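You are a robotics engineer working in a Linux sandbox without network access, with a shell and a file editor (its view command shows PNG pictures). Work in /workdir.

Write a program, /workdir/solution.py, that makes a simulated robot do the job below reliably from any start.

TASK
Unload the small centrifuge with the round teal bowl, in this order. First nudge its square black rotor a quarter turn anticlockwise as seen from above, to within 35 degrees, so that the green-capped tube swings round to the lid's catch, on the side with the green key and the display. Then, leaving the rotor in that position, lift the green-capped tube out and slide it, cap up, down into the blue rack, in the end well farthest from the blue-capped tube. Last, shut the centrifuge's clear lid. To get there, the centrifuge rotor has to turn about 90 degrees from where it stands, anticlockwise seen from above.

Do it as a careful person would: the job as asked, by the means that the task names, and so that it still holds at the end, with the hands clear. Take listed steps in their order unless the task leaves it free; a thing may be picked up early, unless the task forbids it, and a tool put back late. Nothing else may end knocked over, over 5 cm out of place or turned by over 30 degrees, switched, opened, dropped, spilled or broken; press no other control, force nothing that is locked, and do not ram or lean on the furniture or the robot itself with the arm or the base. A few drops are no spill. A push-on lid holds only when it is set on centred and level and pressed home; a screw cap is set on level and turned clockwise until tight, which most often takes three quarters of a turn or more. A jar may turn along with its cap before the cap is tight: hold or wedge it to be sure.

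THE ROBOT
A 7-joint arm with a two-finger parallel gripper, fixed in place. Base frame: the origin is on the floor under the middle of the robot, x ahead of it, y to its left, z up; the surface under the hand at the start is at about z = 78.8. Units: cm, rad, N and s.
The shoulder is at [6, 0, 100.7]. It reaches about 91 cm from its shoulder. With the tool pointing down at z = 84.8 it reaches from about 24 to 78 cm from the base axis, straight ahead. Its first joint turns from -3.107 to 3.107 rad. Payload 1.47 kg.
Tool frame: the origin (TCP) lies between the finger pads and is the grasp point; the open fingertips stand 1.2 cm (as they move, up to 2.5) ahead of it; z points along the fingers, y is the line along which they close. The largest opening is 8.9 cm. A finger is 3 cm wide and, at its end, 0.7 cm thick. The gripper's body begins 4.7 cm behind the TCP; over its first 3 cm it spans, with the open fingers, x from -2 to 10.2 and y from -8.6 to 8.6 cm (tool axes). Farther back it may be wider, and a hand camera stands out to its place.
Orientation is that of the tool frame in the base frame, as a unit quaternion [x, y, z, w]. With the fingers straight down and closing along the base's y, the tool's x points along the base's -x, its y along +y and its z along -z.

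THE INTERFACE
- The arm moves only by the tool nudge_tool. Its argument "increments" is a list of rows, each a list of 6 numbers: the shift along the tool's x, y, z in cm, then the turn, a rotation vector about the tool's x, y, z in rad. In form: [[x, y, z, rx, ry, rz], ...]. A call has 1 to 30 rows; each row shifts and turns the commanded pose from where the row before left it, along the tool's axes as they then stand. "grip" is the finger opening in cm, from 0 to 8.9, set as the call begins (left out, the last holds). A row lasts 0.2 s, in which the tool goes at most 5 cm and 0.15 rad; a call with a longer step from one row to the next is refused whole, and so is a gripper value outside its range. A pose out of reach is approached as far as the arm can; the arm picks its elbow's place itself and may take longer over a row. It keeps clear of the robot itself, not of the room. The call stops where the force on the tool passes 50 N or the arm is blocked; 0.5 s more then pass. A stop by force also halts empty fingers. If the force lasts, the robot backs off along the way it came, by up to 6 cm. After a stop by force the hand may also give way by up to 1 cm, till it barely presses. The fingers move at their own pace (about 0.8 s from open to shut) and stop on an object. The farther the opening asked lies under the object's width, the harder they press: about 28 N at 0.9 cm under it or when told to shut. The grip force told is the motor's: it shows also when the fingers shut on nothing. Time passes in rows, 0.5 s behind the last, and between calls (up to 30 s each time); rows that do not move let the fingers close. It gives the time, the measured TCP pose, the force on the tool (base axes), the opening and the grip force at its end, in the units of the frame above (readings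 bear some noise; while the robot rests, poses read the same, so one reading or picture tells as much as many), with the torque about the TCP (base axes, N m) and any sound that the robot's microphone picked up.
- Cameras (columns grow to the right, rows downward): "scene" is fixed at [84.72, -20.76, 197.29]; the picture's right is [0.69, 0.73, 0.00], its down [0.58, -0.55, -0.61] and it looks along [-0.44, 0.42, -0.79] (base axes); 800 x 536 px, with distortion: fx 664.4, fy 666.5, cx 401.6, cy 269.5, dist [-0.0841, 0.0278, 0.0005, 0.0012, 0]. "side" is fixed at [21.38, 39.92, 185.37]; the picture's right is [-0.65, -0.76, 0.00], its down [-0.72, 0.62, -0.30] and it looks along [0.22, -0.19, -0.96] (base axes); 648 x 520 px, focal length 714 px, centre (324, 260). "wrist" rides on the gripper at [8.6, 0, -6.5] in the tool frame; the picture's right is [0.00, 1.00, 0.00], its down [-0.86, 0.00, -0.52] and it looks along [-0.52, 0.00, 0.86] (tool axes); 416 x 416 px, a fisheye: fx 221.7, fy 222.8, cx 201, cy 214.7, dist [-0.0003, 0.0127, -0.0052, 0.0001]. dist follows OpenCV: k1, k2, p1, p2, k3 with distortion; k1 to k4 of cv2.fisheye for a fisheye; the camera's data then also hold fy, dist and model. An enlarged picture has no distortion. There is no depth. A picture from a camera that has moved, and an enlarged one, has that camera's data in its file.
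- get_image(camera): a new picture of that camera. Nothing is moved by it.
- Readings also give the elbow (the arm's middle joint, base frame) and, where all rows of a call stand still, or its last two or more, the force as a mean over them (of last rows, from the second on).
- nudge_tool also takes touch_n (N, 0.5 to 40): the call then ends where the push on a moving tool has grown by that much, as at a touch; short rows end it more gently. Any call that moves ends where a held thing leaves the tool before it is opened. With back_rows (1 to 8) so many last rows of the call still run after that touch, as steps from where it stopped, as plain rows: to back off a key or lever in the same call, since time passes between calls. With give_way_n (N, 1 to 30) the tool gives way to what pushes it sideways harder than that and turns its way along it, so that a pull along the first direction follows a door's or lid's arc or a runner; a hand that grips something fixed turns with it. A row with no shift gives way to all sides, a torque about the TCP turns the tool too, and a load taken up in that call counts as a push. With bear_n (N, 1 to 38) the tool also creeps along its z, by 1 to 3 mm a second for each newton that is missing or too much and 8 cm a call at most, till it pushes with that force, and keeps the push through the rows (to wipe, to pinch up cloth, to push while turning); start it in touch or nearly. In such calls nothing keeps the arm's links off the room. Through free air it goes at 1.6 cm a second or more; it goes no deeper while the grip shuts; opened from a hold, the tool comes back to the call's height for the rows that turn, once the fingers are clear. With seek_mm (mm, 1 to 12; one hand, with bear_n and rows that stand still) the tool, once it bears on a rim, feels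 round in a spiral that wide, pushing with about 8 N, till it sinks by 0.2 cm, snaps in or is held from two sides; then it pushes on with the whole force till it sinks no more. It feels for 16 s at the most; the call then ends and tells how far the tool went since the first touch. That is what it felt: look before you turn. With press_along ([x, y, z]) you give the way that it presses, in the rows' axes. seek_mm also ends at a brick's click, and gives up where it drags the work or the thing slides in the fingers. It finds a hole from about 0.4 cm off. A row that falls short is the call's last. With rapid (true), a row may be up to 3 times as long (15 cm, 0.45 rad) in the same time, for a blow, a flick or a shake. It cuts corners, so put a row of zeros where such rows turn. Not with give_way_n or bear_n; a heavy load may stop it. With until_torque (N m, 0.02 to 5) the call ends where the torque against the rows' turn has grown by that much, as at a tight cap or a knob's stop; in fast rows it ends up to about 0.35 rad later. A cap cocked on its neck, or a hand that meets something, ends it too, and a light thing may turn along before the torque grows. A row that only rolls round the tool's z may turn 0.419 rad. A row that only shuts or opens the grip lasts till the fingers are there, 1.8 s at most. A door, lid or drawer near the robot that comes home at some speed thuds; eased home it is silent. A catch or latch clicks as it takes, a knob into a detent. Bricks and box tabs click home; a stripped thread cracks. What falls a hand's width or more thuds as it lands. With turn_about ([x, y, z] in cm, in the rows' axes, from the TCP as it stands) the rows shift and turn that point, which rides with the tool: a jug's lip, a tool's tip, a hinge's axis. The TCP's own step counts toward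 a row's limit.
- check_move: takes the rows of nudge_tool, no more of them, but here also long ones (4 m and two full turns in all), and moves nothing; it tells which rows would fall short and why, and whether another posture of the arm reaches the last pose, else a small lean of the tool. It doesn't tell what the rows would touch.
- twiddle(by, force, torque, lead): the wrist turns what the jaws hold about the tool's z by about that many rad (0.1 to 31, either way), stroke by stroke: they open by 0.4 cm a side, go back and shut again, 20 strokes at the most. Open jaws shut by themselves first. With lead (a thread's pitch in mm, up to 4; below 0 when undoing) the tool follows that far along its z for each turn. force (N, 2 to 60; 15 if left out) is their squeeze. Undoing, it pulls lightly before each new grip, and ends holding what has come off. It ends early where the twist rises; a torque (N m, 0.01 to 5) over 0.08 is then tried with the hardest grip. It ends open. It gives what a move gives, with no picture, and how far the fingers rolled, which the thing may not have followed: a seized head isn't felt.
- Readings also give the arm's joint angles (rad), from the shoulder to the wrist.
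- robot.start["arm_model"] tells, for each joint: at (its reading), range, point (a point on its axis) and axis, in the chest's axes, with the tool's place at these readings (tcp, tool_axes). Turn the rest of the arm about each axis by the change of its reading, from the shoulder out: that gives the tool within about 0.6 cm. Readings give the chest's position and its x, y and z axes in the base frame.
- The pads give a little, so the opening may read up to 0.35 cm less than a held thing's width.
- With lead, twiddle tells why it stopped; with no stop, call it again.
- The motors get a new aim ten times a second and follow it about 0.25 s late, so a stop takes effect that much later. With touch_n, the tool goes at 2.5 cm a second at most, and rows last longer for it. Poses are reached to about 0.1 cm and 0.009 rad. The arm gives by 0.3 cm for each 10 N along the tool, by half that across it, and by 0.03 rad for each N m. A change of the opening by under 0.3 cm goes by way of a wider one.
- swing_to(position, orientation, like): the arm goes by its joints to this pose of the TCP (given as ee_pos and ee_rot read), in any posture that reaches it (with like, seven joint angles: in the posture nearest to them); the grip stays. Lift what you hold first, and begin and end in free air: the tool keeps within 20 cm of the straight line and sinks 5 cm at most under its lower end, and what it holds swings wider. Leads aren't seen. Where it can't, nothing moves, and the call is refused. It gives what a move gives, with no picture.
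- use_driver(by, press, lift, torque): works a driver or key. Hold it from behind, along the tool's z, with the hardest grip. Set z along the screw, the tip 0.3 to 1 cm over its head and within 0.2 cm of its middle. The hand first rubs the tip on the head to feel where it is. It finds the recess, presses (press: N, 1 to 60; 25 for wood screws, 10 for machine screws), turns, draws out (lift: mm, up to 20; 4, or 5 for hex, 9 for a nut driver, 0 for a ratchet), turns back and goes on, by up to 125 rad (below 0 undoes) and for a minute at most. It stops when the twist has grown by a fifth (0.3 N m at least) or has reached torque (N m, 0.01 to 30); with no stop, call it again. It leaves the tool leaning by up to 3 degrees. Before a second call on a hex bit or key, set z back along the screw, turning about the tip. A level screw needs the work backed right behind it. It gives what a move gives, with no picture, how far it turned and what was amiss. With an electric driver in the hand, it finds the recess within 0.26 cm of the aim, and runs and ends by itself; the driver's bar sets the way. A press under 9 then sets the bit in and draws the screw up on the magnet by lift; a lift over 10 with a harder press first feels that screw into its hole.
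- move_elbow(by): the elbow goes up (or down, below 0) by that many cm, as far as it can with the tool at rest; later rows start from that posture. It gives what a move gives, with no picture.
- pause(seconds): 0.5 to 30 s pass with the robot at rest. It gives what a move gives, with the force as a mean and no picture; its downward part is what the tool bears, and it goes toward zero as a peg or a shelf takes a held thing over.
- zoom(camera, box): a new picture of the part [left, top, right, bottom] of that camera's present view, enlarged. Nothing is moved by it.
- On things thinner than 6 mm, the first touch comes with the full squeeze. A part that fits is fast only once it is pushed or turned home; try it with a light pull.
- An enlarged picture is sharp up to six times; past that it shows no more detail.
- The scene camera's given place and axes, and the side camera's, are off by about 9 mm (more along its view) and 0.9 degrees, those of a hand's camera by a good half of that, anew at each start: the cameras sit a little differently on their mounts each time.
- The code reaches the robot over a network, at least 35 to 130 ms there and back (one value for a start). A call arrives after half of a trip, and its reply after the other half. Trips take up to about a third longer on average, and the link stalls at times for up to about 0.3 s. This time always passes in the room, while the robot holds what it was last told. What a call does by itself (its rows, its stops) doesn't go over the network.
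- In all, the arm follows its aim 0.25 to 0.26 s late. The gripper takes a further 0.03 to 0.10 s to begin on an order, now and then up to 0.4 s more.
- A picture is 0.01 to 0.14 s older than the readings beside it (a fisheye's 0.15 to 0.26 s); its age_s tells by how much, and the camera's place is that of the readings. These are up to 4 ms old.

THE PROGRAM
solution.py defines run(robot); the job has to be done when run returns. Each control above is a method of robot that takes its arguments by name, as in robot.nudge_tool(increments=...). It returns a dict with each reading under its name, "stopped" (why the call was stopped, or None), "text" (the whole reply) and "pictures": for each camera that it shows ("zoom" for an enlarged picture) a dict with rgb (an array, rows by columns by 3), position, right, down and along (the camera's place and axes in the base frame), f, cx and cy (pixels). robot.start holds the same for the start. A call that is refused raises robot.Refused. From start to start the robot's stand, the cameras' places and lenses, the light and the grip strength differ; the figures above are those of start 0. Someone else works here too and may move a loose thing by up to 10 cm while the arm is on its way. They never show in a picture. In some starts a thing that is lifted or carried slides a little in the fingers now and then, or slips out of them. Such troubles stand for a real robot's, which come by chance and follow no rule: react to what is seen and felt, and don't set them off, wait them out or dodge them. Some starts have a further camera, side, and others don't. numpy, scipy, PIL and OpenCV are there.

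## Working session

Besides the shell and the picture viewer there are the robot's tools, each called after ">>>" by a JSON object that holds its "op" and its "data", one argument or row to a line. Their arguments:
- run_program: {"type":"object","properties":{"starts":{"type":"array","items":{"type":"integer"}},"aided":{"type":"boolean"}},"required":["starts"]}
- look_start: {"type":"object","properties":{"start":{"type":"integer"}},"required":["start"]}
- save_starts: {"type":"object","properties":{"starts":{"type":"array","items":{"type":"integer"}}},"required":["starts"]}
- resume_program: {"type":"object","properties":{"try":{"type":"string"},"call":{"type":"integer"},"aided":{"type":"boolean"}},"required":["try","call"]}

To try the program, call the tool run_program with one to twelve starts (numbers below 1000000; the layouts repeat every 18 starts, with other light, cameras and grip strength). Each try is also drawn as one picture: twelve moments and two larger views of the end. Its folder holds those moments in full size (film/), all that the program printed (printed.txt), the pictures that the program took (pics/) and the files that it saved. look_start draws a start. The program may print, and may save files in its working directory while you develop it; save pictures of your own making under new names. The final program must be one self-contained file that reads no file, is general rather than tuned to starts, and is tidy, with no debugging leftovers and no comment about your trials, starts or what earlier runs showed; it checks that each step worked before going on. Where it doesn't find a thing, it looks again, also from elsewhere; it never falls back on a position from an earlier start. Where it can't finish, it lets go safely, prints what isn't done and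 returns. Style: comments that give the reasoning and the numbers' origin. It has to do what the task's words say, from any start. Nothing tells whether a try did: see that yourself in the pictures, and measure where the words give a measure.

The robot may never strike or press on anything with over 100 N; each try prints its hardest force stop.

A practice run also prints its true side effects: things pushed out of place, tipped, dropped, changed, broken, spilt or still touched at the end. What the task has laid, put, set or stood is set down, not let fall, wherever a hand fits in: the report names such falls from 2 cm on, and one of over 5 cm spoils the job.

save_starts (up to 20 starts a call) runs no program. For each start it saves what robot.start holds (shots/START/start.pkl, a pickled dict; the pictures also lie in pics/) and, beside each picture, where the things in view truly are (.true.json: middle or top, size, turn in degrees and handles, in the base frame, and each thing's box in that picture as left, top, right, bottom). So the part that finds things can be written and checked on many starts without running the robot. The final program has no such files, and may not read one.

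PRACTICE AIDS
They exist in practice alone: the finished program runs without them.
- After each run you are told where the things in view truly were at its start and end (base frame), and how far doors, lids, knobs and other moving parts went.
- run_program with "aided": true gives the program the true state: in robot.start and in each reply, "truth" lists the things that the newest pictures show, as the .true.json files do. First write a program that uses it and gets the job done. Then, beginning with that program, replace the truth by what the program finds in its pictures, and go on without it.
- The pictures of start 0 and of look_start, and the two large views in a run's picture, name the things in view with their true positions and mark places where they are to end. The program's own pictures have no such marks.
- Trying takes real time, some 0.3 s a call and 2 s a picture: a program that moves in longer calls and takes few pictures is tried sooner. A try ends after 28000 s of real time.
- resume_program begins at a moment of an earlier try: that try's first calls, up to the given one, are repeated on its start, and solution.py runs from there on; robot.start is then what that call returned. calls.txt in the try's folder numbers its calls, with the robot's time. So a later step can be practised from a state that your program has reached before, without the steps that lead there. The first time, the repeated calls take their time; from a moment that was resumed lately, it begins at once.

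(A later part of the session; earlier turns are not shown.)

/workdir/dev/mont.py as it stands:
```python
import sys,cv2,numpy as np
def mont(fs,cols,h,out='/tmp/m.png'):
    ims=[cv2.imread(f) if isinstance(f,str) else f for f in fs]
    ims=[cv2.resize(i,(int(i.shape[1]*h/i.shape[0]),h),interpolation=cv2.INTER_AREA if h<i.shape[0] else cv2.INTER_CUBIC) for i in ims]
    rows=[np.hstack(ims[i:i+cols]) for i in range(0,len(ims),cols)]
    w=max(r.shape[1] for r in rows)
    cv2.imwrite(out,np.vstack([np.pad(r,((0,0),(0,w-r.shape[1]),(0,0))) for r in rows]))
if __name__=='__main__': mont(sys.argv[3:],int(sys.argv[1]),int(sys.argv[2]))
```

>>> {"op": "run_program", "data": {
  "starts": [9,10,11,12,13,14,15,16,17,18,19,20]
}}

```text
start 9: the program ran to its end; ended at 133 s after 84 calls; force stops 0; side effects: none; picture: runs/016_start9/film.png
truly, at the start (base frame, cm): centrifuge rotor middle [37.5, 44.6, 85.8], turned to 45.0 degrees (shut 0.0, open 360.0); sample tube middle [35.3, 46.7, 86.9], turned -45.0 degrees; blue rack fourth well top [55.8, 26.3, 79.2], turned -45.0 degrees; centrifuge lid middle [43.2, 50.3, 99.6], turned to 98.8 degrees (shut 0.0, open 100.0)
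truly, at the end (base frame, cm): centrifuge rotor middle [37.5, 44.6, 85.8], turned to 137.0 degrees (shut 0.0, open 360.0); sample tube middle [55.7, 26.3, 82.0], turned 0.0 degrees; blue rack fourth well top [55.7, 26.2, 79.2], turned -46.0 degrees; centrifuge lid middle [37.1, 44.2, 91.5], turned to -0.0 degrees (shut 0.0, open 100.0); centrifuge start key middle [33.6, 35.7, 83.5], slid to -0.0 (shut 0.0, open 0.2); tube cap middle [50.2, 31.8, 84.4], turned -46.0 degrees; mini centrifuge middle [36.3, 43.5, 85.2], turned -45.0 degrees; sample tube middle [50.2, 31.8, 82.0], turned -46.0 degrees; tube cap middle [55.7, 26.3, 84.4], turned 0.0 degrees; blue tube rack middle [52.9, 29.0, 80.4], turned -46.0 degrees; mini centrifuge cord middle [36.2, 55.0, 80.2]; mini centrifuge plug middle [38.1, 60.8, 80.9], turned -46.0 degrees; tube cap middle [68.2, 49.5, 85.7], turned -75.0 degrees; narrow tube rack middle [51.7, 61.5, 82.0], turned -45.0 degrees; tube cap middle [69.9, 51.2, 85.7], turned -50.0 degrees
truly, parts that move: centrifuge rotor turns from 0 (shut) to 360 (open) degrees: 45 at the start, 45 to 137.5 on the way, 137 at the end; centrifuge lid turns from 0 (shut) to 100 (open) degrees: 98.8 at the start, -0 to 98.9 on the way, -0 at the end; centrifuge start key slides from 0 (shut) to 2 (open) mm: -0 at the start, -0 to -0 on the way, -0 at the end; side clamp switch turns from 0 (shut) to 24 (open) degrees: -0 at the start, -0 to -0 on the way, -0 at the end; tube clamp switch turns from 0 (shut) to 24 (open) degrees: -0 at the start, -0 to -0 on the way, -0 at the end; clamp jaw slides from 0 (shut) to 7 (open) mm: -0 at the start, -0 to -0 on the way, -0 at the end
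insert [0. 0. 0.] depth 2.858

start 10: the program ran to its end; ended at 126 s after 77 calls; force stops 0; side effects: none; picture: runs/016_start10/film.png
truly, at the start (base frame, cm): centrifuge rotor middle [33.9, 41.1, 85.8], turned to 45.0 degrees (shut 0.0, open 360.0); sample tube middle [31.8, 43.1, 86.9], turned -45.0 degrees; blue rack fourth well top [52.2, 22.7, 79.2], turned -45.0 degrees; centrifuge lid middle [39.7, 46.8, 99.6], turned to 98.8 degrees (shut 0.0, open 100.0)
truly, at the end (base frame, cm): centrifuge rotor middle [33.9, 41.0, 85.8], turned to 135.6 degrees (shut 0.0, open 360.0); sample tube middle [52.2, 22.7, 82.0], turned -2.0 degrees; blue rack fourth well top [52.1, 22.6, 79.2], turned -46.0 degrees; centrifuge lid middle [33.6, 40.7, 91.5], turned to -0.0 degrees (shut 0.0, open 100.0); centrifuge start key middle [30.1, 32.1, 83.5], slid to -0.0 (shut 0.0, open 0.2); tube cap middle [46.7, 28.2, 84.4], turned -46.0 degrees; mini centrifuge middle [32.8, 39.9, 85.2], turned -45.0 degrees; sample tube middle [46.7, 28.2, 82.0], turned -46.0 degrees; tube cap middle [52.2, 22.7, 84.4], turned -2.0 degrees; blue tube rack middle [49.4, 25.4, 80.4], turned -46.0 degrees; mini centrifuge cord middle [32.6, 51.5, 80.2]; mini centrifuge plug middle [34.6, 57.3, 80.9], turned -46.0 degrees; tube cap middle [64.7, 46.0, 85.7], turned -75.0 degrees; narrow tube rack middle [48.1, 57.9, 82.0], turned -45.0 degrees; tube cap middle [66.4, 47.6, 85.7], turned -50.0 degrees
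truly, parts that move: centrifuge rotor turns from 0 (shut) to 360 (open) degrees: 45 at the start, 45 to 138.2 on the way, 135.6 at the end; centrifuge lid turns from 0 (shut) to 100 (open) degrees: 98.8 at the start, -0 to 98.9 on the way, -0 at the end; centrifuge start key slides from 0 (shut) to 2 (open) mm: -0 at the start, -0 to -0 on the way, -0 at the end; side clamp switch turns from 0 (shut) to 24 (open) degrees: -0 at the start, -0 to -0 on the way, -0 at the end; tube clamp switch turns from 0 (shut) to 24 (open) degrees: -0 at the start, -0 to -0 on the way, -0 at the end; clamp jaw slides from 0 (shut) to 7 (open) mm: -0 at the start, -0 to -0 on the way, -0 at the end
insert [0. 0. 0.] depth 2.875

start 11: the program ran to its end; ended at 112 s after 70 calls; force stops 0; side effects: none; picture: runs/016_start11/film.png
truly, at the start (base frame, cm): centrifuge rotor middle [33.9, 41.1, 85.8], turned to 45.0 degrees (shut 0.0, open 360.0); sample tube middle [31.8, 43.1, 86.9], turned -45.0 degrees; blue rack fourth well top [52.2, 22.7, 79.2], turned -45.0 degrees; centrifuge lid middle [39.7, 46.8, 99.6], turned to 98.8 degrees (shut 0.0, open 100.0); tube cap middle [31.8, 43.1, 89.3], turned -45.0 degrees; centrifuge start key middle [30.1, 32.1, 83.5], slid to -0.0 (shut 0.0, open 0.2); mini centrifuge middle [32.8, 39.9, 85.2], turned -45.0 degrees
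truly, at the end (base frame, cm): centrifuge rotor middle [33.9, 41.0, 85.8], turned to 134.5 degrees (shut 0.0, open 360.0); sample tube middle [52.4, 22.7, 82.0], turned -3.0 degrees; blue rack fourth well top [52.3, 22.7, 79.2], turned -45.0 degrees; centrifuge lid middle [33.6, 40.7, 91.5], turned to -0.0 degrees (shut 0.0, open 100.0); centrifuge start key middle [30.1, 32.1, 83.5], slid to -0.0 (shut 0.0, open 0.2); tube cap middle [46.8, 28.2, 84.4], turned -45.0 degrees; mini centrifuge middle [32.8, 39.9, 85.2], turned -45.0 degrees; sample tube middle [46.8, 28.2, 82.0], turned -45.0 degrees; tube cap middle [52.4, 22.7, 84.4], turned -3.0 degrees; blue tube rack middle [49.5, 25.5, 80.4], turned -45.0 degrees; mini centrifuge cord middle [32.6, 51.5, 80.2]; mini centrifuge plug middle [34.6, 57.3, 80.9], turned -46.0 degrees; tube cap middle [64.7, 46.0, 85.7], turned -75.0 degrees; narrow tube rack middle [48.1, 57.9, 82.0], turned -45.0 degrees; tube cap middle [66.4, 47.6, 85.7], turned -50.0 degrees
truly, parts that move: centrifuge rotor turns from 0 (shut) to 360 (open) degrees: 45 at the start, 45 to 135 on the way, 134.5 at the end; centrifuge lid turns from 0 (shut) to 100 (open) degrees: 98.8 at the start, -0 to 98.9 on the way, -0 at the end; centrifuge start key slides from 0 (shut) to 2 (open) mm: -0 at the start, -0 to -0 on the way, -0 at the end; side clamp switch turns from 0 (shut) to 24 (open) degrees: -0 at the start, -0 to -0 on the way, -0 at the end; tube clamp switch turns from 0 (shut) to 24 (open) degrees: -0 at the start, -0 to -0 on the way, -0 at the end; clamp jaw slides from 0 (shut) to 7 (open) mm: -0 at the start, -0 to -0 on the way, -0 at the end
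insert [0. 0. 0.] depth 2.891

start 12: the program ran to its end; ended at 30 s after 19 calls; force stops 0; side effects: spinner rotor is still touched; picture: runs/016_start12/film.png
truly, at the start (base frame, cm): centrifuge rotor middle [33.9, 41.1, 85.8], turned to 45.0 degrees (shut 0.0, open 360.0); sample tube middle [31.8, 43.1, 86.9], turned -45.0 degrees; blue rack fourth well top [52.2, 22.7, 79.2], turned -45.0 degrees; centrifuge lid middle [39.7, 46.8, 99.6], turned to 98.8 degrees (shut 0.0, open 100.0); tube cap middle [31.8, 43.1, 89.3], turned -45.0 degrees; centrifuge start key middle [30.1, 32.1, 83.5], slid to -0.0 (shut 0.0, open 0.2); tube cap middle [46.7, 28.2, 84.4], turned -45.0 degrees
truly, at the end (base frame, cm): centrifuge rotor middle [33.9, 41.1, 85.8], turned to 45.2 degrees (shut 0.0, open 360.0); sample tube middle [31.8, 43.1, 86.9], turned -45.0 degrees; blue rack fourth well top [52.2, 22.7, 79.2], turned -45.0 degrees; centrifuge lid middle [39.7, 46.8, 99.6], turned to 98.8 degrees (shut 0.0, open 100.0); tube cap middle [31.8, 43.1, 89.3], turned -45.0 degrees; mini centrifuge middle [32.8, 39.9, 85.2], turned -45.0 degrees; centrifuge start key middle [30.1, 32.1, 83.5], slid to -0.0 (shut 0.0, open 0.2); mini centrifuge cord middle [32.6, 51.5, 80.2]; tube cap middle [46.7, 28.2, 84.4], turned -45.0 degrees; sample tube middle [46.7, 28.2, 82.0], turned -45.0 degrees; mini centrifuge plug middle [34.6, 57.3, 80.9], turned -46.0 degrees; blue tube rack middle [49.5, 25.5, 80.4], turned -45.0 degrees; side clamp switch middle [24.0, 62.1, 82.4], turned to -0.0 degrees (shut 0.0, open 24.0); narrow tube rack middle [48.1, 57.9, 82.0], turned -45.0 degrees; tube clamp switch middle [21.1, 65.1, 82.4], turned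 to -0.0 degrees (shut 0.0, open 24.0); tube cap middle [64.7, 46.0, 85.7], turned -75.0 degrees
truly, parts that move: centrifuge rotor turns from 0 (shut) to 360 (open) degrees: 45 at the start, 45 to 45.2 on the way, 45.2 at the end; centrifuge lid turns from 0 (shut) to 100 (open) degrees: 98.8 at the start, 98.8 to 98.8 on the way, 98.8 at the end; centrifuge start key slides from 0 (shut) to 2 (open) mm: -0 at the start, -0 to -0 on the way, -0 at the end; side clamp switch turns from 0 (shut) to 24 (open) degrees: -0 at the start, -0 to -0 on the way, -0 at the end; tube clamp switch turns from 0 (shut) to 24 (open) degrees: -0 at the start, -0 to -0 on the way, -0 at the end
Not done: turn the rotor, move the tube, shut the lid (the fingertips don't find the rotor).

start 13: the program ran to its end; ended at 118 s after 76 calls; force stops 0; side effects: none; picture: runs/016_start13/film.png
truly, at the start (base frame, cm): centrifuge rotor middle [33.9, 41.1, 85.8], turned to 45.0 degrees (shut 0.0, open 360.0); sample tube middle [31.8, 43.1, 86.9], turned -45.0 degrees; blue rack fourth well top [52.2, 22.7, 79.2], turned -45.0 degrees; centrifuge lid middle [39.7, 46.8, 99.6], turned to 98.8 degrees (shut 0.0, open 100.0); tube cap middle [31.8, 43.1, 89.3], turned -45.0 degrees; centrifuge start key middle [30.1, 32.1, 83.5], slid to -0.0 (shut 0.0, open 0.2); mini centrifuge middle [32.8, 39.9, 85.2], turned -45.0 degrees
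truly, at the end (base frame, cm): centrifuge rotor middle [33.9, 41.0, 85.8], turned to 132.6 degrees (shut 0.0, open 360.0); sample tube middle [52.3, 22.7, 82.0], turned -5.0 degrees; blue rack fourth well top [52.3, 22.7, 79.2], turned -45.0 degrees; centrifuge lid middle [33.6, 40.7, 91.5], turned to -0.0 degrees (shut 0.0, open 100.0); centrifuge start key middle [30.1, 32.1, 83.5], slid to -0.0 (shut 0.0, open 0.2); tube cap middle [46.7, 28.2, 84.4], turned -45.0 degrees; mini centrifuge middle [32.8, 39.9, 85.2], turned -45.0 degrees; sample tube middle [46.7, 28.2, 82.0], turned -45.0 degrees; tube cap middle [52.3, 22.7, 84.4], turned -5.0 degrees; blue tube rack middle [49.5, 25.5, 80.4], turned -45.0 degrees; mini centrifuge cord middle [32.6, 51.5, 80.2]; mini centrifuge plug middle [34.6, 57.3, 80.9], turned -46.0 degrees; tube cap middle [64.7, 46.0, 85.7], turned -75.0 degrees; narrow tube rack middle [48.1, 57.9, 82.0], turned -45.0 degrees; tube cap middle [66.4, 47.6, 85.7], turned -50.0 degrees
truly, parts that move: centrifuge rotor turns from 0 (shut) to 360 (open) degrees: 45 at the start, 44.6 to 133.3 on the way, 132.6 at the end; centrifuge lid turns from 0 (shut) to 100 (open) degrees: 98.8 at the start, -0 to 98.9 on the way, -0 at the end; centrifuge start key slides from 0 (shut) to 2 (open) mm: -0 at the start, -0 to -0 on the way, -0 at the end; side clamp switch turns from 0 (shut) to 24 (open) degrees: -0 at the start, -0 to -0 on the way, -0 at the end; tube clamp switch turns from 0 (shut) to 24 (open) degrees: -0 at the start, -0 to -0 on the way, -0 at the end; clamp jaw slides from 0 (shut) to 7 (open) mm: -0 at the start, -0 to -0 on the way, -0 at the end
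insert [0. 0. 0.] depth 2.869

start 14: the program ran to its end; ended at 136 s after 91 calls; force stops 0; side effects: none; picture: runs/016_start14/film.png
truly, at the start (base frame, cm): centrifuge rotor middle [33.9, 41.1, 85.8], turned to 45.0 degrees (shut 0.0, open 360.0); sample tube middle [31.8, 43.1, 86.9], turned -45.0 degrees; blue rack fourth well top [52.2, 22.7, 79.2], turned -45.0 degrees; centrifuge lid middle [39.7, 46.8, 99.6], turned to 98.8 degrees (shut 0.0, open 100.0); tube cap middle [31.8, 43.1, 89.3], turned -45.0 degrees; centrifuge start key middle [30.1, 32.1, 83.5], slid to -0.0 (shut 0.0, open 0.2); mini centrifuge middle [32.8, 39.9, 85.2], turned -45.0 degrees; tube cap middle [46.7, 28.2, 84.4], turned -45.0 degrees
truly, at the end (base frame, cm): centrifuge rotor middle [33.9, 41.0, 85.8], turned to 131.7 degrees (shut 0.0, open 360.0); sample tube middle [52.4, 22.6, 82.0], turned -5.0 degrees; blue rack fourth well top [52.4, 22.7, 79.2], turned -45.0 degrees; centrifuge lid middle [33.6, 40.7, 91.5], turned to -0.0 degrees (shut 0.0, open 100.0); centrifuge start key middle [30.1, 32.1, 83.5], slid to -0.0 (shut 0.0, open 0.2); tube cap middle [46.8, 28.2, 84.4], turned -45.0 degrees; mini centrifuge middle [32.8, 39.9, 85.2], turned -45.0 degrees; sample tube middle [46.8, 28.2, 82.0], turned -45.0 degrees; tube cap middle [52.4, 22.6, 84.4], turned -5.0 degrees; blue tube rack middle [49.6, 25.4, 80.4], turned -45.0 degrees; mini centrifuge cord middle [32.6, 51.5, 80.2]; mini centrifuge plug middle [34.6, 57.3, 80.9], turned -46.0 degrees; tube cap middle [64.7, 46.0, 85.7], turned -75.0 degrees; narrow tube rack middle [48.1, 57.9, 82.0], turned -45.0 degrees; tube cap middle [66.4, 47.6, 85.7], turned -50.0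 degrees
truly, parts that move: centrifuge rotor turns from 0 (shut) to 360 (open) degrees: 45 at the start, 45 to 136.6 on the way, 131.7 at the end; centrifuge lid turns from 0 (shut) to 100 (open) degrees: 98.8 at the start, -0 to 98.9 on the way, -0 at the end; centrifuge start key slides from 0 (shut) to 2 (open) mm: -0 at the start, -0 to -0 on the way, -0 at the end; side clamp switch turns from 0 (shut) to 24 (open) degrees: -0 at the start, -0 to -0 on the way, -0 at the end; tube clamp switch turns from 0 (shut) to 24 (open) degrees: -0 at the start, -0 to -0 on the way, -0 at the end; clamp jaw slides from 0 (shut) to 7 (open) mm: -0 at the start, -0 to -0 on the way, -0 at the end
insert [0. 0. 0.] depth 2.831

start 15: the program ran to its end; ended at 145 s after 93 calls; force stops 0; side effects: none; picture: runs/016_start15/film.png
truly, at the start (base frame, cm): centrifuge rotor middle [33.9, 41.1, 85.8], turned to 45.0 degrees (shut 0.0, open 360.0); blue rack fourth well top [52.2, 22.7, 79.2], turned -45.0 degrees; centrifuge lid middle [39.7, 46.8, 99.6], turned to 98.8 degrees (shut 0.0, open 100.0)
truly, at the end (base frame, cm): centrifuge rotor middle [33.9, 41.0, 85.8], turned to 139.0 degrees (shut 0.0, open 360.0); sample tube middle [52.2, 22.7, 82.0], turned 1.0 degrees; blue rack fourth well top [52.2, 22.6, 79.2], turned -45.0 degrees; centrifuge lid middle [33.6, 40.7, 91.5], turned to -0.0 degrees (shut 0.0, open 100.0); centrifuge start key middle [30.1, 32.1, 83.5], slid to -0.0 (shut 0.0, open 0.2); tube cap middle [46.8, 28.2, 84.4], turned -45.0 degrees; mini centrifuge middle [32.8, 39.9, 85.2], turned -45.0 degrees; sample tube middle [46.8, 28.2, 82.0], turned -45.0 degrees; tube cap middle [52.2, 22.7, 84.4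], turned 1.0 degrees; blue tube rack middle [49.5, 25.4, 80.4], turned -45.0 degrees; mini centrifuge cord middle [32.6, 51.5, 80.2]; mini centrifuge plug middle [34.6, 57.3, 80.9], turned -46.0 degrees; tube cap middle [64.7, 46.0, 85.7], turned -75.0 degrees; narrow tube rack middle [48.1, 57.9, 82.0], turned -45.0 degrees; tube cap middle [66.4, 47.6, 85.7], turned -50.0 degrees
truly, parts that move: centrifuge rotor turns from 0 (shut) to 360 (open) degrees: 45 at the start, 44.9 to 139 on the way, 139 at the end; centrifuge lid turns from 0 (shut) to 100 (open) degrees: 98.8 at the start, -0 to 98.9 on the way, -0 at the end; centrifuge start key slides from 0 (shut) to 2 (open) mm: -0 at the start, -0 to -0 on the way, -0 at the end; side clamp switch turns from 0 (shut) to 24 (open) degrees: -0 at the start, -0 to -0 on the way, -0 at the end; tube clamp switch turns from 0 (shut) to 24 (open) degrees: -0 at the start, -0 to -0 on the way, -0 at the end; clamp jaw slides from 0 (shut) to 7 (open) mm: -0 at the start, -0 to -0 on the way, -0 at the end
insert [0. 0. 0.] depth 2.809

start 16: the program ran to its end; ended at 149 s after 99 calls; force stops 0; side effects: none; picture: runs/016_start16/film.png
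truly, at the start (base frame, cm): centrifuge rotor middle [33.9, 41.1, 85.8], turned to 45.0 degrees (shut 0.0, open 360.0); sample tube middle [31.8, 43.1, 86.9], turned -45.0 degrees; blue rack fourth well top [52.2, 22.7, 79.2], turned -45.0 degrees; centrifuge lid middle [39.7, 46.8, 99.6], turned to 98.8 degrees (shut 0.0, open 100.0)
truly, at the end (base frame, cm): centrifuge rotor middle [33.9, 41.0, 85.8], turned to 134.0 degrees (shut 0.0, open 360.0); sample tube middle [52.4, 22.7, 82.0], turned -3.0 degrees; blue rack fourth well top [52.3, 22.8, 79.2], turned -45.0 degrees; centrifuge lid middle [33.6, 40.7, 91.5], turned to -0.0 degrees (shut 0.0, open 100.0); centrifuge start key middle [30.1, 32.1, 83.5], slid to -0.0 (shut 0.0, open 0.2); tube cap middle [46.8, 28.3, 84.4], turned -45.0 degrees; mini centrifuge middle [32.8, 39.9, 85.2], turned -45.0 degrees; sample tube middle [46.8, 28.3, 82.0], turned -45.0 degrees; tube cap middle [52.4, 22.7, 84.4], turned -3.0 degrees; blue tube rack middle [49.5, 25.5, 80.4], turned -45.0 degrees; mini centrifuge cord middle [32.6, 51.5, 80.2]; mini centrifuge plug middle [34.6, 57.3, 80.9], turned -46.0 degrees; tube cap middle [64.7, 46.0, 85.7], turned -75.0 degrees; narrow tube rack middle [48.1, 57.9, 82.0], turned -45.0 degrees; tube cap middle [66.4, 47.6, 85.7], turned -50.0 degrees
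truly, parts that move: centrifuge rotor turns from 0 (shut) to 360 (open) degrees: 45 at the start, 45 to 134.9 on the way, 134 at the end; centrifuge lid turns from 0 (shut) to 100 (open) degrees: 98.8 at the start, -0 to 98.9 on the way, -0 at the end; centrifuge start key slides from 0 (shut) to 2 (open) mm: -0 at the start, -0 to -0 on the way, -0 at the end; side clamp switch turns from 0 (shut) to 24 (open) degrees: -0 at the start, -0 to -0 on the way, -0 at the end; tube clamp switch turns from 0 (shut) to 24 (open) degrees: -0 at the start, -0 to -0 on the way, -0 at the end; clamp jaw slides from 0 (shut) to 7 (open) mm: -0 at the start, -0 to -0 on the way, -0 at the end
insert [0. 0. 0.] depth 0.56
insert [0. 0. 0.] depth 2.852

start 17: the program ran to its end; ended at 158 s after 107 calls; force stops 0; side effects: none; picture: runs/016_start17/film.png
truly, at the start (base frame, cm): centrifuge rotor middle [33.9, 41.1, 85.8], turned to 45.0 degrees (shut 0.0, open 360.0); sample tube middle [31.8, 43.1, 86.9], turned -45.0 degrees; blue rack fourth well top [52.2, 22.7, 79.2], turned -45.0 degrees; centrifuge lid middle [39.7, 46.8, 99.6], turned to 98.8 degrees (shut 0.0, open 100.0)
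truly, at the end (base frame, cm): centrifuge rotor middle [33.9, 41.0, 85.8], turned to 136.5 degrees (shut 0.0, open 360.0); sample tube middle [52.4, 22.5, 82.0], turned -1.0 degrees; blue rack fourth well top [52.3, 22.6, 79.2], turned -45.0 degrees; centrifuge lid middle [33.6, 40.7, 91.5], turned to -0.0 degrees (shut 0.0, open 100.0); centrifuge start key middle [30.1, 32.1, 83.5], slid to -0.0 (shut 0.0, open 0.2); tube cap middle [46.8, 28.1, 84.4], turned -45.0 degrees; mini centrifuge middle [32.8, 39.9, 85.2], turned -45.0 degrees; sample tube middle [46.8, 28.1, 82.0], turned -45.0 degrees; tube cap middle [52.4, 22.5, 84.4], turned -1.0 degrees; blue tube rack middle [49.6, 25.4, 80.4], turned -45.0 degrees; mini centrifuge cord middle [32.6, 51.5, 80.2]; mini centrifuge plug middle [34.6, 57.3, 80.9], turned -46.0 degrees; tube cap middle [64.7, 46.0, 85.7], turned -75.0 degrees; narrow tube rack middle [48.1, 57.9, 82.0], turned -45.0 degrees; tube cap middle [66.4, 47.6, 85.7], turned -50.0 degrees
truly, parts that move: centrifuge rotor turns from 0 (shut) to 360 (open) degrees: 45 at the start, 45 to 139.6 on the way, 136.5 at the end; centrifuge lid turns from 0 (shut) to 100 (open) degrees: 98.8 at the start, -0 to 98.9 on the way, -0 at the end; centrifuge start key slides from 0 (shut) to 2 (open) mm: -0 at the start, -0 to -0 on the way, -0 at the end; side clamp switch turns from 0 (shut) to 24 (open) degrees: -0 at the start, -0 to -0 on the way, -0 at the end; tube clamp switch turns from 0 (shut) to 24 (open) degrees: -0 at the start, -0 to -0 on the way, -0 at the end; clamp jaw slides from 0 (shut) to 7 (open) mm: -0 at the start, -0 to -0 on the way, -0 at the end
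insert [0. 0. 0.] depth 0.062
insert [0. 0. 0.] depth 2.793

start 18: the program ran to its end; ended at 150 s after 94 calls; force stops 0; side effects: none; picture: runs/016_start18/film.png
truly, at the start (base frame, cm): centrifuge rotor middle [37.5, 37.5, 85.8], turned to 45.0 degrees (shut 0.0, open 360.0); sample tube middle [35.4, 39.6, 86.9], turned -45.0 degrees; blue rack fourth well top [55.8, 19.2, 79.2], turned -45.0 degrees; centrifuge lid middle [43.2, 43.3, 99.6], turned to 98.8 degrees (shut 0.0, open 100.0); tube cap middle [35.3, 39.6, 89.3], turned -45.0 degrees
truly, at the end (base frame, cm): centrifuge rotor middle [37.5, 37.5, 85.8], turned to 135.1 degrees (shut 0.0, open 360.0); sample tube middle [55.9, 19.2, 82.0], turned 4.0 degrees; blue rack fourth well top [55.9, 19.2, 79.2], turned -44.0 degrees; centrifuge lid middle [37.1, 37.2, 91.5], turned to -0.0 degrees (shut 0.0, open 100.0); centrifuge start key middle [33.7, 28.6, 83.5], slid to -0.0 (shut 0.0, open 0.2); tube cap middle [50.3, 24.7, 84.4], turned -44.0 degrees; mini centrifuge middle [36.3, 36.4, 85.2], turned -45.0 degrees; sample tube middle [50.3, 24.7, 82.0], turned -44.0 degrees; tube cap middle [55.9, 19.2, 84.4], turned 4.0 degrees; blue tube rack middle [53.1, 22.0, 80.4], turned -44.0 degrees; mini centrifuge cord middle [36.2, 47.9, 80.2]; mini centrifuge plug middle [38.1, 53.7, 80.9], turned -46.0 degrees; narrow tube rack middle [51.7, 54.4, 82.0], turned -45.0 degrees; tube cap middle [68.2, 42.4, 85.7], turned -75.0 degrees
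truly, parts that move: centrifuge rotor turns from 0 (shut) to 360 (open) degrees: 45 at the start, 45 to 136.3 on the way, 135.1 at the end; centrifuge lid turns from 0 (shut) to 100 (open) degrees: 98.8 at the start, -0 to 98.8 on the way, -0 at the end; centrifuge start key slides from 0 (shut) to 2 (open) mm: -0 at the start, -0 to -0 on the way, -0 at the end; side clamp switch turns from 0 (shut) to 24 (open) degrees: -0 at the start, -0 to -0 on the way, -0 at the end; tube clamp switch turns from 0 (shut) to 24 (open) degrees: -0 at the start, -0 to -0 on the way, -0 at the end; clamp jaw slides from 0 (shut) to 7 (open) mm: -0 at the start, -0 to -0 on the way, -0 at the end
hold [ 0.46 -0.02  0.33] [ 0.06 -0.02  6.12]
hold [ 0.43 -0.03  0.34] [ 0.36 -0.17  6.14]
insert [0. 0. 0.] depth 2.8
hold [ 0.43 -0.02  0.34] [ 0.21 -0.02  6.13]

start 19: the program ran to its end; ended at 146 s after 97 calls; force stops 0; side effects: none; picture: runs/016_start19/film.png
truly, at the start (base frame, cm): centrifuge rotor middle [37.5, 44.6, 85.8], turned to 45.0 degrees (shut 0.0, open 360.0); sample tube middle [35.3, 46.7, 86.9], turned -45.0 degrees; blue rack fourth well top [55.8, 26.3, 79.2], turned -45.0 degrees; centrifuge lid middle [43.2, 50.3, 99.6], turned to 98.8 degrees (shut 0.0, open 100.0)
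truly, at the end (base frame, cm): centrifuge rotor middle [37.5, 44.6, 85.8], turned to 134.8 degrees (shut 0.0, open 360.0); sample tube middle [55.8, 26.3, 82.0], turned -2.0 degrees; blue rack fourth well top [55.8, 26.3, 79.2], turned -45.0 degrees; centrifuge lid middle [37.1, 44.2, 91.5], turned to -0.0 degrees (shut 0.0, open 100.0); centrifuge start key middle [33.6, 35.7, 83.5], slid to -0.0 (shut 0.0, open 0.2); tube cap middle [50.2, 31.8, 84.4], turned -45.0 degrees; mini centrifuge middle [36.3, 43.5, 85.2], turned -45.0 degrees; sample tube middle [50.2, 31.8, 82.0], turned -45.0 degrees; tube cap middle [55.8, 26.3, 84.4], turned -2.0 degrees; blue tube rack middle [53.0, 29.0, 80.4], turned -45.0 degrees; mini centrifuge cord middle [36.2, 55.0, 80.2]; mini centrifuge plug middle [38.1, 60.8, 80.9], turned -46.0 degrees; tube cap middle [68.2, 49.5, 85.7], turned -75.0 degrees; narrow tube rack middle [51.7, 61.5, 82.0], turned -45.0 degrees
truly, parts that move: centrifuge rotor turns from 0 (shut) to 360 (open) degrees: 45 at the start, 45 to 135.4 on the way, 134.8 at the end; centrifuge lid turns from 0 (shut) to 100 (open) degrees: 98.8 at the start, -0 to 98.9 on the way, -0 at the end; centrifuge start key slides from 0 (shut) to 2 (open) mm: -0 at the start, -0 to -0 on the way, -0 at the end; side clamp switch turns from 0 (shut) to 24 (open) degrees: -0 at the start, -0 to -0 on the way, -0 at the end; tube clamp switch turns from 0 (shut) to 24 (open) degrees: -0 at the start, -0 to -0 on the way, -0 at the end; clamp jaw slides from 0 (shut) to 7 (open) mm: -0 at the start, -0 to -0 on the way, -0 at the end
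insert [0. 0. 0.] depth 0.462
insert [0. 0. 0.] depth 2.869

start 20: the program ran to its end; ended at 129 s after 82 calls; force stops 0; side effects: none; picture: runs/016_start20/film.png
truly, at the start (base frame, cm): centrifuge rotor middle [33.9, 41.1, 85.8], turned to 45.0 degrees (shut 0.0, open 360.0); sample tube middle [31.8, 43.1, 86.9], turned -45.0 degrees; blue rack fourth well top [52.2, 22.7, 79.2], turned -45.0 degrees; centrifuge lid middle [39.7, 46.8, 99.6], turned to 98.8 degrees (shut 0.0, open 100.0)
truly, at the end (base frame, cm): centrifuge rotor middle [33.9, 41.0, 85.8], turned to 135.0 degrees (shut 0.0, open 360.0); sample tube middle [52.2, 22.8, 82.0], turned -3.0 degrees; blue rack fourth well top [52.2, 22.7, 79.2], turned -45.0 degrees; centrifuge lid middle [33.6, 40.7, 91.5], turned to -0.0 degrees (shut 0.0, open 100.0); centrifuge start key middle [30.1, 32.1, 83.5], slid to -0.0 (shut 0.0, open 0.2); tube cap middle [46.7, 28.2, 84.4], turned -45.0 degrees; mini centrifuge middle [32.8, 39.9, 85.2], turned -45.0 degrees; sample tube middle [46.7, 28.2, 82.0], turned -45.0 degrees; tube cap middle [52.2, 22.8, 84.4], turned -3.0 degrees; blue tube rack middle [49.5, 25.5, 80.4], turned -45.0 degrees; mini centrifuge cord middle [32.6, 51.5, 80.2]; mini centrifuge plug middle [34.6, 57.3, 80.9], turned -46.0 degrees; tube cap middle [64.7, 46.0, 85.7], turned -75.0 degrees; narrow tube rack middle [48.1, 57.9, 82.0], turned -45.0 degrees
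truly, parts that move: centrifuge rotor turns from 0 (shut) to 360 (open) degrees: 45 at the start, 44.8 to 135.9 on the way, 135 at the end; centrifuge lid turns from 0 (shut) to 100 (open) degrees: 98.8 at the start, -0 to 98.9 on the way, -0 at the end; centrifuge start key slides from 0 (shut) to 2 (open) mm: -0 at the start, -0 to -0 on the way, -0 at the end; side clamp switch turns from 0 (shut) to 24 (open) degrees: -0 at the start, -0 to -0 on the way, -0 at the end; tube clamp switch turns from 0 (shut) to 24 (open) degrees: -0 at the start, -0 to -0 on the way, -0 at the end; clamp jaw slides from 0 (shut) to 7 (open) mm: -0 at the start, -0 to -0 on the way, -0 at the end
insert [0. 0. 0.] depth 2.866
```

```bash
cd /workdir; cat runs/016_start12/calls.txt | tr '\n' ';'; cp solution.py /tmp/keep.py; cat > solution.py <<'E'
def run(robot):
    print(robot.start['text'])
E
python3 dev/mont.py 4 416 runs/016_start12/pics/0*_zoom.png runs/016_start12/film/*1[01]*.png; ls runs/016_start12/film runs/016_start12/pics
```

```text
1 0.1 s get_image;2 3.2 s nudge_tool;3 3.3 s get_image;4 3.9 s zoom;5 4.0 s zoom;6 8.3 s nudge_tool;7 10.1 s nudge_tool;8 11.4 s nudge_tool;9 11.5 s zoom;10 15.7 s nudge_tool;11 16.9 s nudge_tool;12 18.1 s nudge_tool;13 19.4 s nudge_tool;14 19.5 s zoom;15 20.3 s zoom;16 21.5 s nudge_tool;17 24.5 s nudge_tool;18 25.7 s nudge_tool;19 29.9 s nudge_tool;runs/016_start12/film:
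00_0s.png
01_0s.png
02_0s.png
03_8s.png
04_8s.png
05_16s.png
06_16s.png
07_22s.png
08_22s.png
09_30s.png
10_30s.png
11_30s.png

runs/016_start12/pics:
000_scene.json
000_scene.png
000_side.json
000_side.png
000_wrist.json
000_wrist.png
001_scene.json
001_scene.png
003_wrist.json
003_wrist.png
004_zoom.json
004_zoom.png
005_zoom.json
005_zoom.png
010_zoom.json
010_zoom.png
016_zoom.json
016_zoom.png
017_zoom.json
017_zoom.png
```

>>> {"op": "resume_program", "data": {
  "try": "016_start12",
  "call": 19
}}

```text
start 12: the program ran to its end; ended at 30 s after 0 calls; force stops 0; side effects: spinner rotor is still touched; picture: runs/017_start12/film.png
truly, at the start (base frame, cm): centrifuge rotor middle [33.9, 41.1, 85.8], turned to 45.0 degrees (shut 0.0, open 360.0); sample tube middle [31.8, 43.1, 86.9], turned -45.0 degrees; blue rack fourth well top [52.2, 22.7, 79.2], turned -45.0 degrees; centrifuge lid middle [39.7, 46.8, 99.6], turned to 98.8 degrees (shut 0.0, open 100.0); tube cap middle [31.8, 43.1, 89.3], turned -45.0 degrees; centrifuge start key middle [30.1, 32.1, 83.5], slid to -0.0 (shut 0.0, open 0.2); tube cap middle [46.7, 28.2, 84.4], turned -45.0 degrees
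truly, at the end (base frame, cm): centrifuge rotor middle [33.9, 41.1, 85.8], turned to 45.2 degrees (shut 0.0, open 360.0); sample tube middle [31.8, 43.1, 86.9], turned -45.0 degrees; blue rack fourth well top [52.2, 22.7, 79.2], turned -45.0 degrees; centrifuge lid middle [39.7, 46.8, 99.6], turned to 98.8 degrees (shut 0.0, open 100.0); tube cap middle [31.8, 43.1, 89.3], turned -45.0 degrees; mini centrifuge middle [32.8, 39.9, 85.2], turned -45.0 degrees; centrifuge start key middle [30.1, 32.1, 83.5], slid to -0.0 (shut 0.0, open 0.2); mini centrifuge cord middle [32.6, 51.5, 80.2]; tube cap middle [46.7, 28.2, 84.4], turned -45.0 degrees; sample tube middle [46.7, 28.2, 82.0], turned -45.0 degrees; mini centrifuge plug middle [34.6, 57.3, 80.9], turned -46.0 degrees; blue tube rack middle [49.5, 25.5, 80.4], turned -45.0 degrees; side clamp switch middle [24.0, 62.1, 82.4], turned to -0.0 degrees (shut 0.0, open 24.0); narrow tube rack middle [48.1, 57.9, 82.0], turned -45.0 degrees; tube clamp switch middle [21.1, 65.1, 82.4], turned to -0.0 degrees (shut 0.0, open 24.0); tube cap middle [64.7, 46.0, 85.7], turned -75.0 degrees
truly, parts that move: centrifuge rotor turns from 0 (shut) to 360 (open) degrees: 45 at the start, 45 to 45.2 on the way, 45.2 at the end; centrifuge lid turns from 0 (shut) to 100 (open) degrees: 98.8 at the start, 98.8 to 98.8 on the way, 98.8 at the end; centrifuge start key slides from 0 (shut) to 2 (open) mm: -0 at the start, -0 to -0 on the way, -0 at the end; side clamp switch turns from 0 (shut) to 24 (open) degrees: -0 at the start, -0 to -0 on the way, -0 at the end; tube clamp switch turns from 0 (shut) to 24 (open) degrees: -0 at the start, -0 to -0 on the way, -0 at the end
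clock: 29.7
ee_pos: [31.86, 38.75, 90.15]
ee_rot: [0.524, 0.852, -0.001, 0.0]
ft_force: [-0.5, 0.3, 1.9]
mean force: [-0.93, -0.78, 1.39]
ft_torque: [0.01, -0.05, -0.03]
finger_gap: 0.0
gripper_force: 22.6
joint angles: [0.723, 0.068, 0.262, 2.162, -0.019, 0.916, -1.042]
elbow: [10.64, 5.56, 129.6]
joints allow a turn about the tool's z of: [4.014, -1.92]
chest position: [-0.0, -0.0, 100.69]
chest axes: [[1.0, 0.0, 0.0], [0.0, 1.0, 0.0], [0.0, 0.0, 1.0]]
stopped in row 18: the force on the tool changed by as much as was asked; the commanded pose now lies on the row's line, as far along as the tool got
```

View /tmp/m.png

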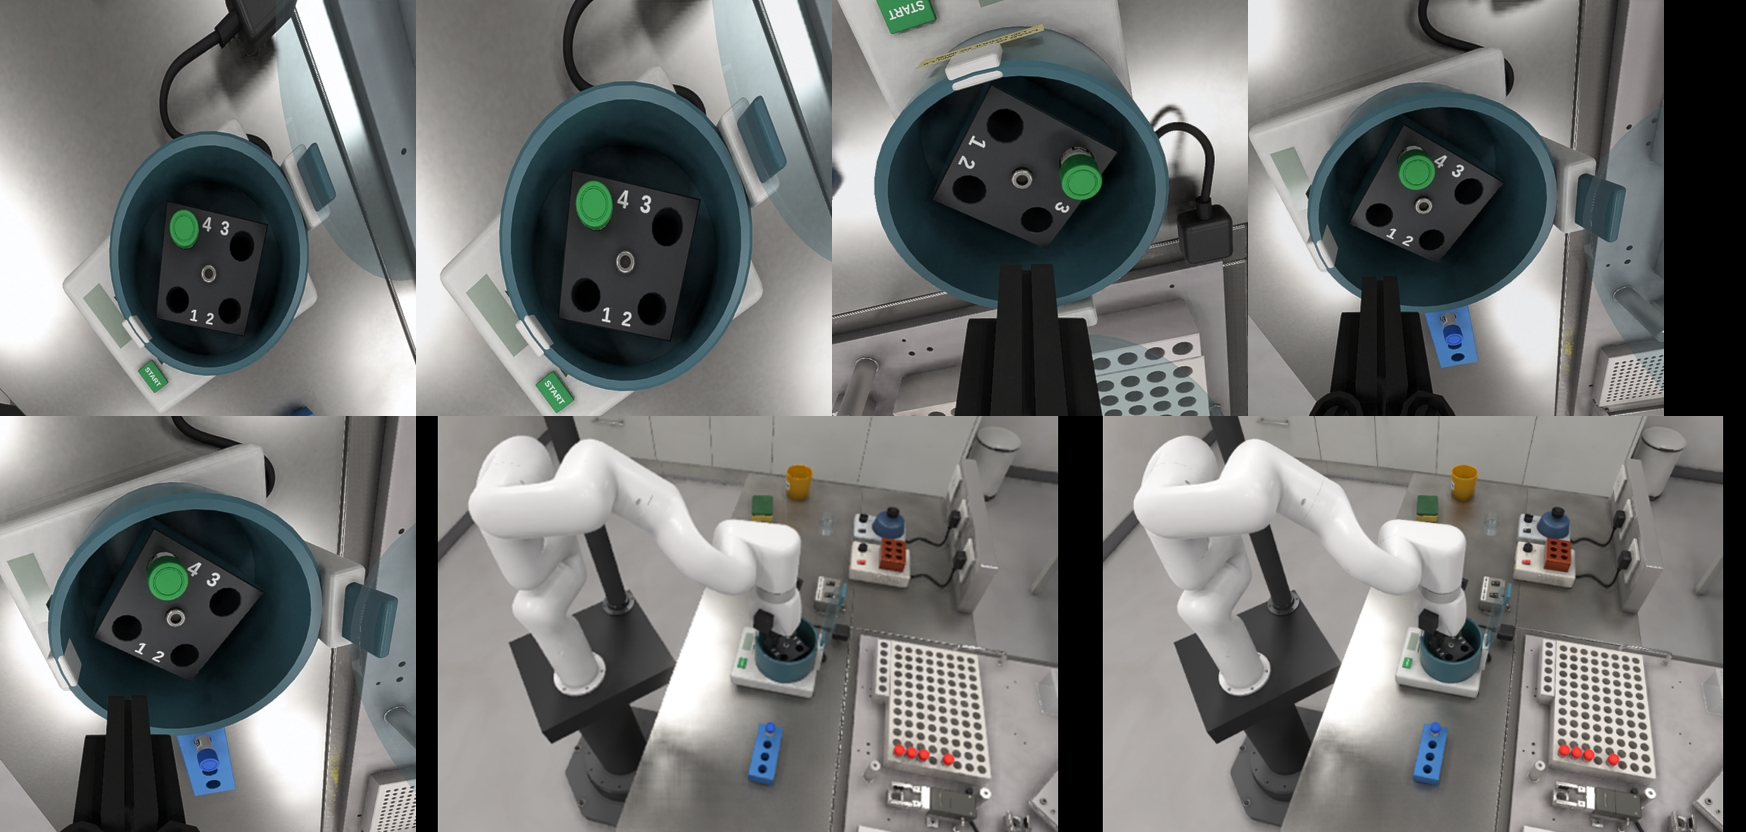

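```bash
cd /workdir; cat runs/016_start18/calls.txt | head -62| tr '\n' ';'; ls runs/016_start18/pics/*.png | xargs -n1 basename | tr '\n' ' '; python3 dev/mont.py 5 380 $(ls runs/016_start18/pics/0*_zoom.png | sed -n 3,12p)
```

```text
1 0.2 s get_image;2 3.6 s nudge_tool;3 4.8 s nudge_tool;4 5.0 s get_image;5 5.6 s zoom;6 5.8 s zoom;7 10.2 s nudge_tool;8 11.5 s nudge_tool;9 13.4 s nudge_tool;10 14.6 s nudge_tool;11 14.8 s zoom;12 19.4 s nudge_tool;13 20.7 s nudge_tool;14 21.9 s nudge_tool;15 23.2 s nudge_tool;16 23.3 s zoom;17 24.3 s zoom;18 25.6 s nudge_tool;19 26.8 s nudge_tool;20 29.8 s nudge_tool;21 31.1 s nudge_tool;22 33.0 s nudge_tool;23 37.9 s nudge_tool;24 39.4 s nudge_tool;25 40.6 s nudge_tool;26 42.1 s nudge_tool;27 43.3 s nudge_tool;28 43.5 s zoom;29 43.7 s get_image;30 45.8 s nudge_tool;31 47.0 s nudge_tool;32 50.3 s nudge_tool;33 51.5 s nudge_tool;34 53.2 s nudge_tool;35 54.4 s nudge_tool;36 54.6 s get_image;37 54.8 s zoom;38 56.6 s nudge_tool;39 57.9 s nudge_tool;40 61.2 s nudge_tool;41 62.5 s nudge_tool;42 64.5 s nudge_tool;43 65.8 s nudge_tool;44 65.9 s zoom;45 67.4 s nudge_tool;46 70.3 s nudge_tool;47 71.5 s nudge_tool;48 74.0 s nudge_tool;49 75.3 s nudge_tool;50 77.4 s nudge_tool;51 78.6 s nudge_tool;52 78.8 s zoom;53 82.3 s nudge_tool;54 83.6 s nudge_tool;55 85.8 s nudge_tool;56 87.1 s nudge_tool;57 88.8 s nudge_tool;58 88.9 s get_image;59 89.1 s zoom;60 92.1 s nudge_tool;61 93.4 s nudge_tool;62 93.5 s zoom;000_scene.png 000_side.png 000_wrist.png 001_scene.png 004_wrist.png 005_zoom.png 007_zoom.png 013_zoom.png 019_zoom.png 020_zoom.png 035_zoom.png 036_scene.png 044_wrist.png 045_zoom.png 054_zoom.png 064_zoom.png 072_wrist.png 073_zoom.png 076_zoom.png 077_zoom.png 084_zoom.png 089_wrist.png 090_zoom.png 091_zoom.png 092_scene.png 093_side.png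 099_wrist.png 100_zoom.png 101_zoom.png 115_zoom.png 
```

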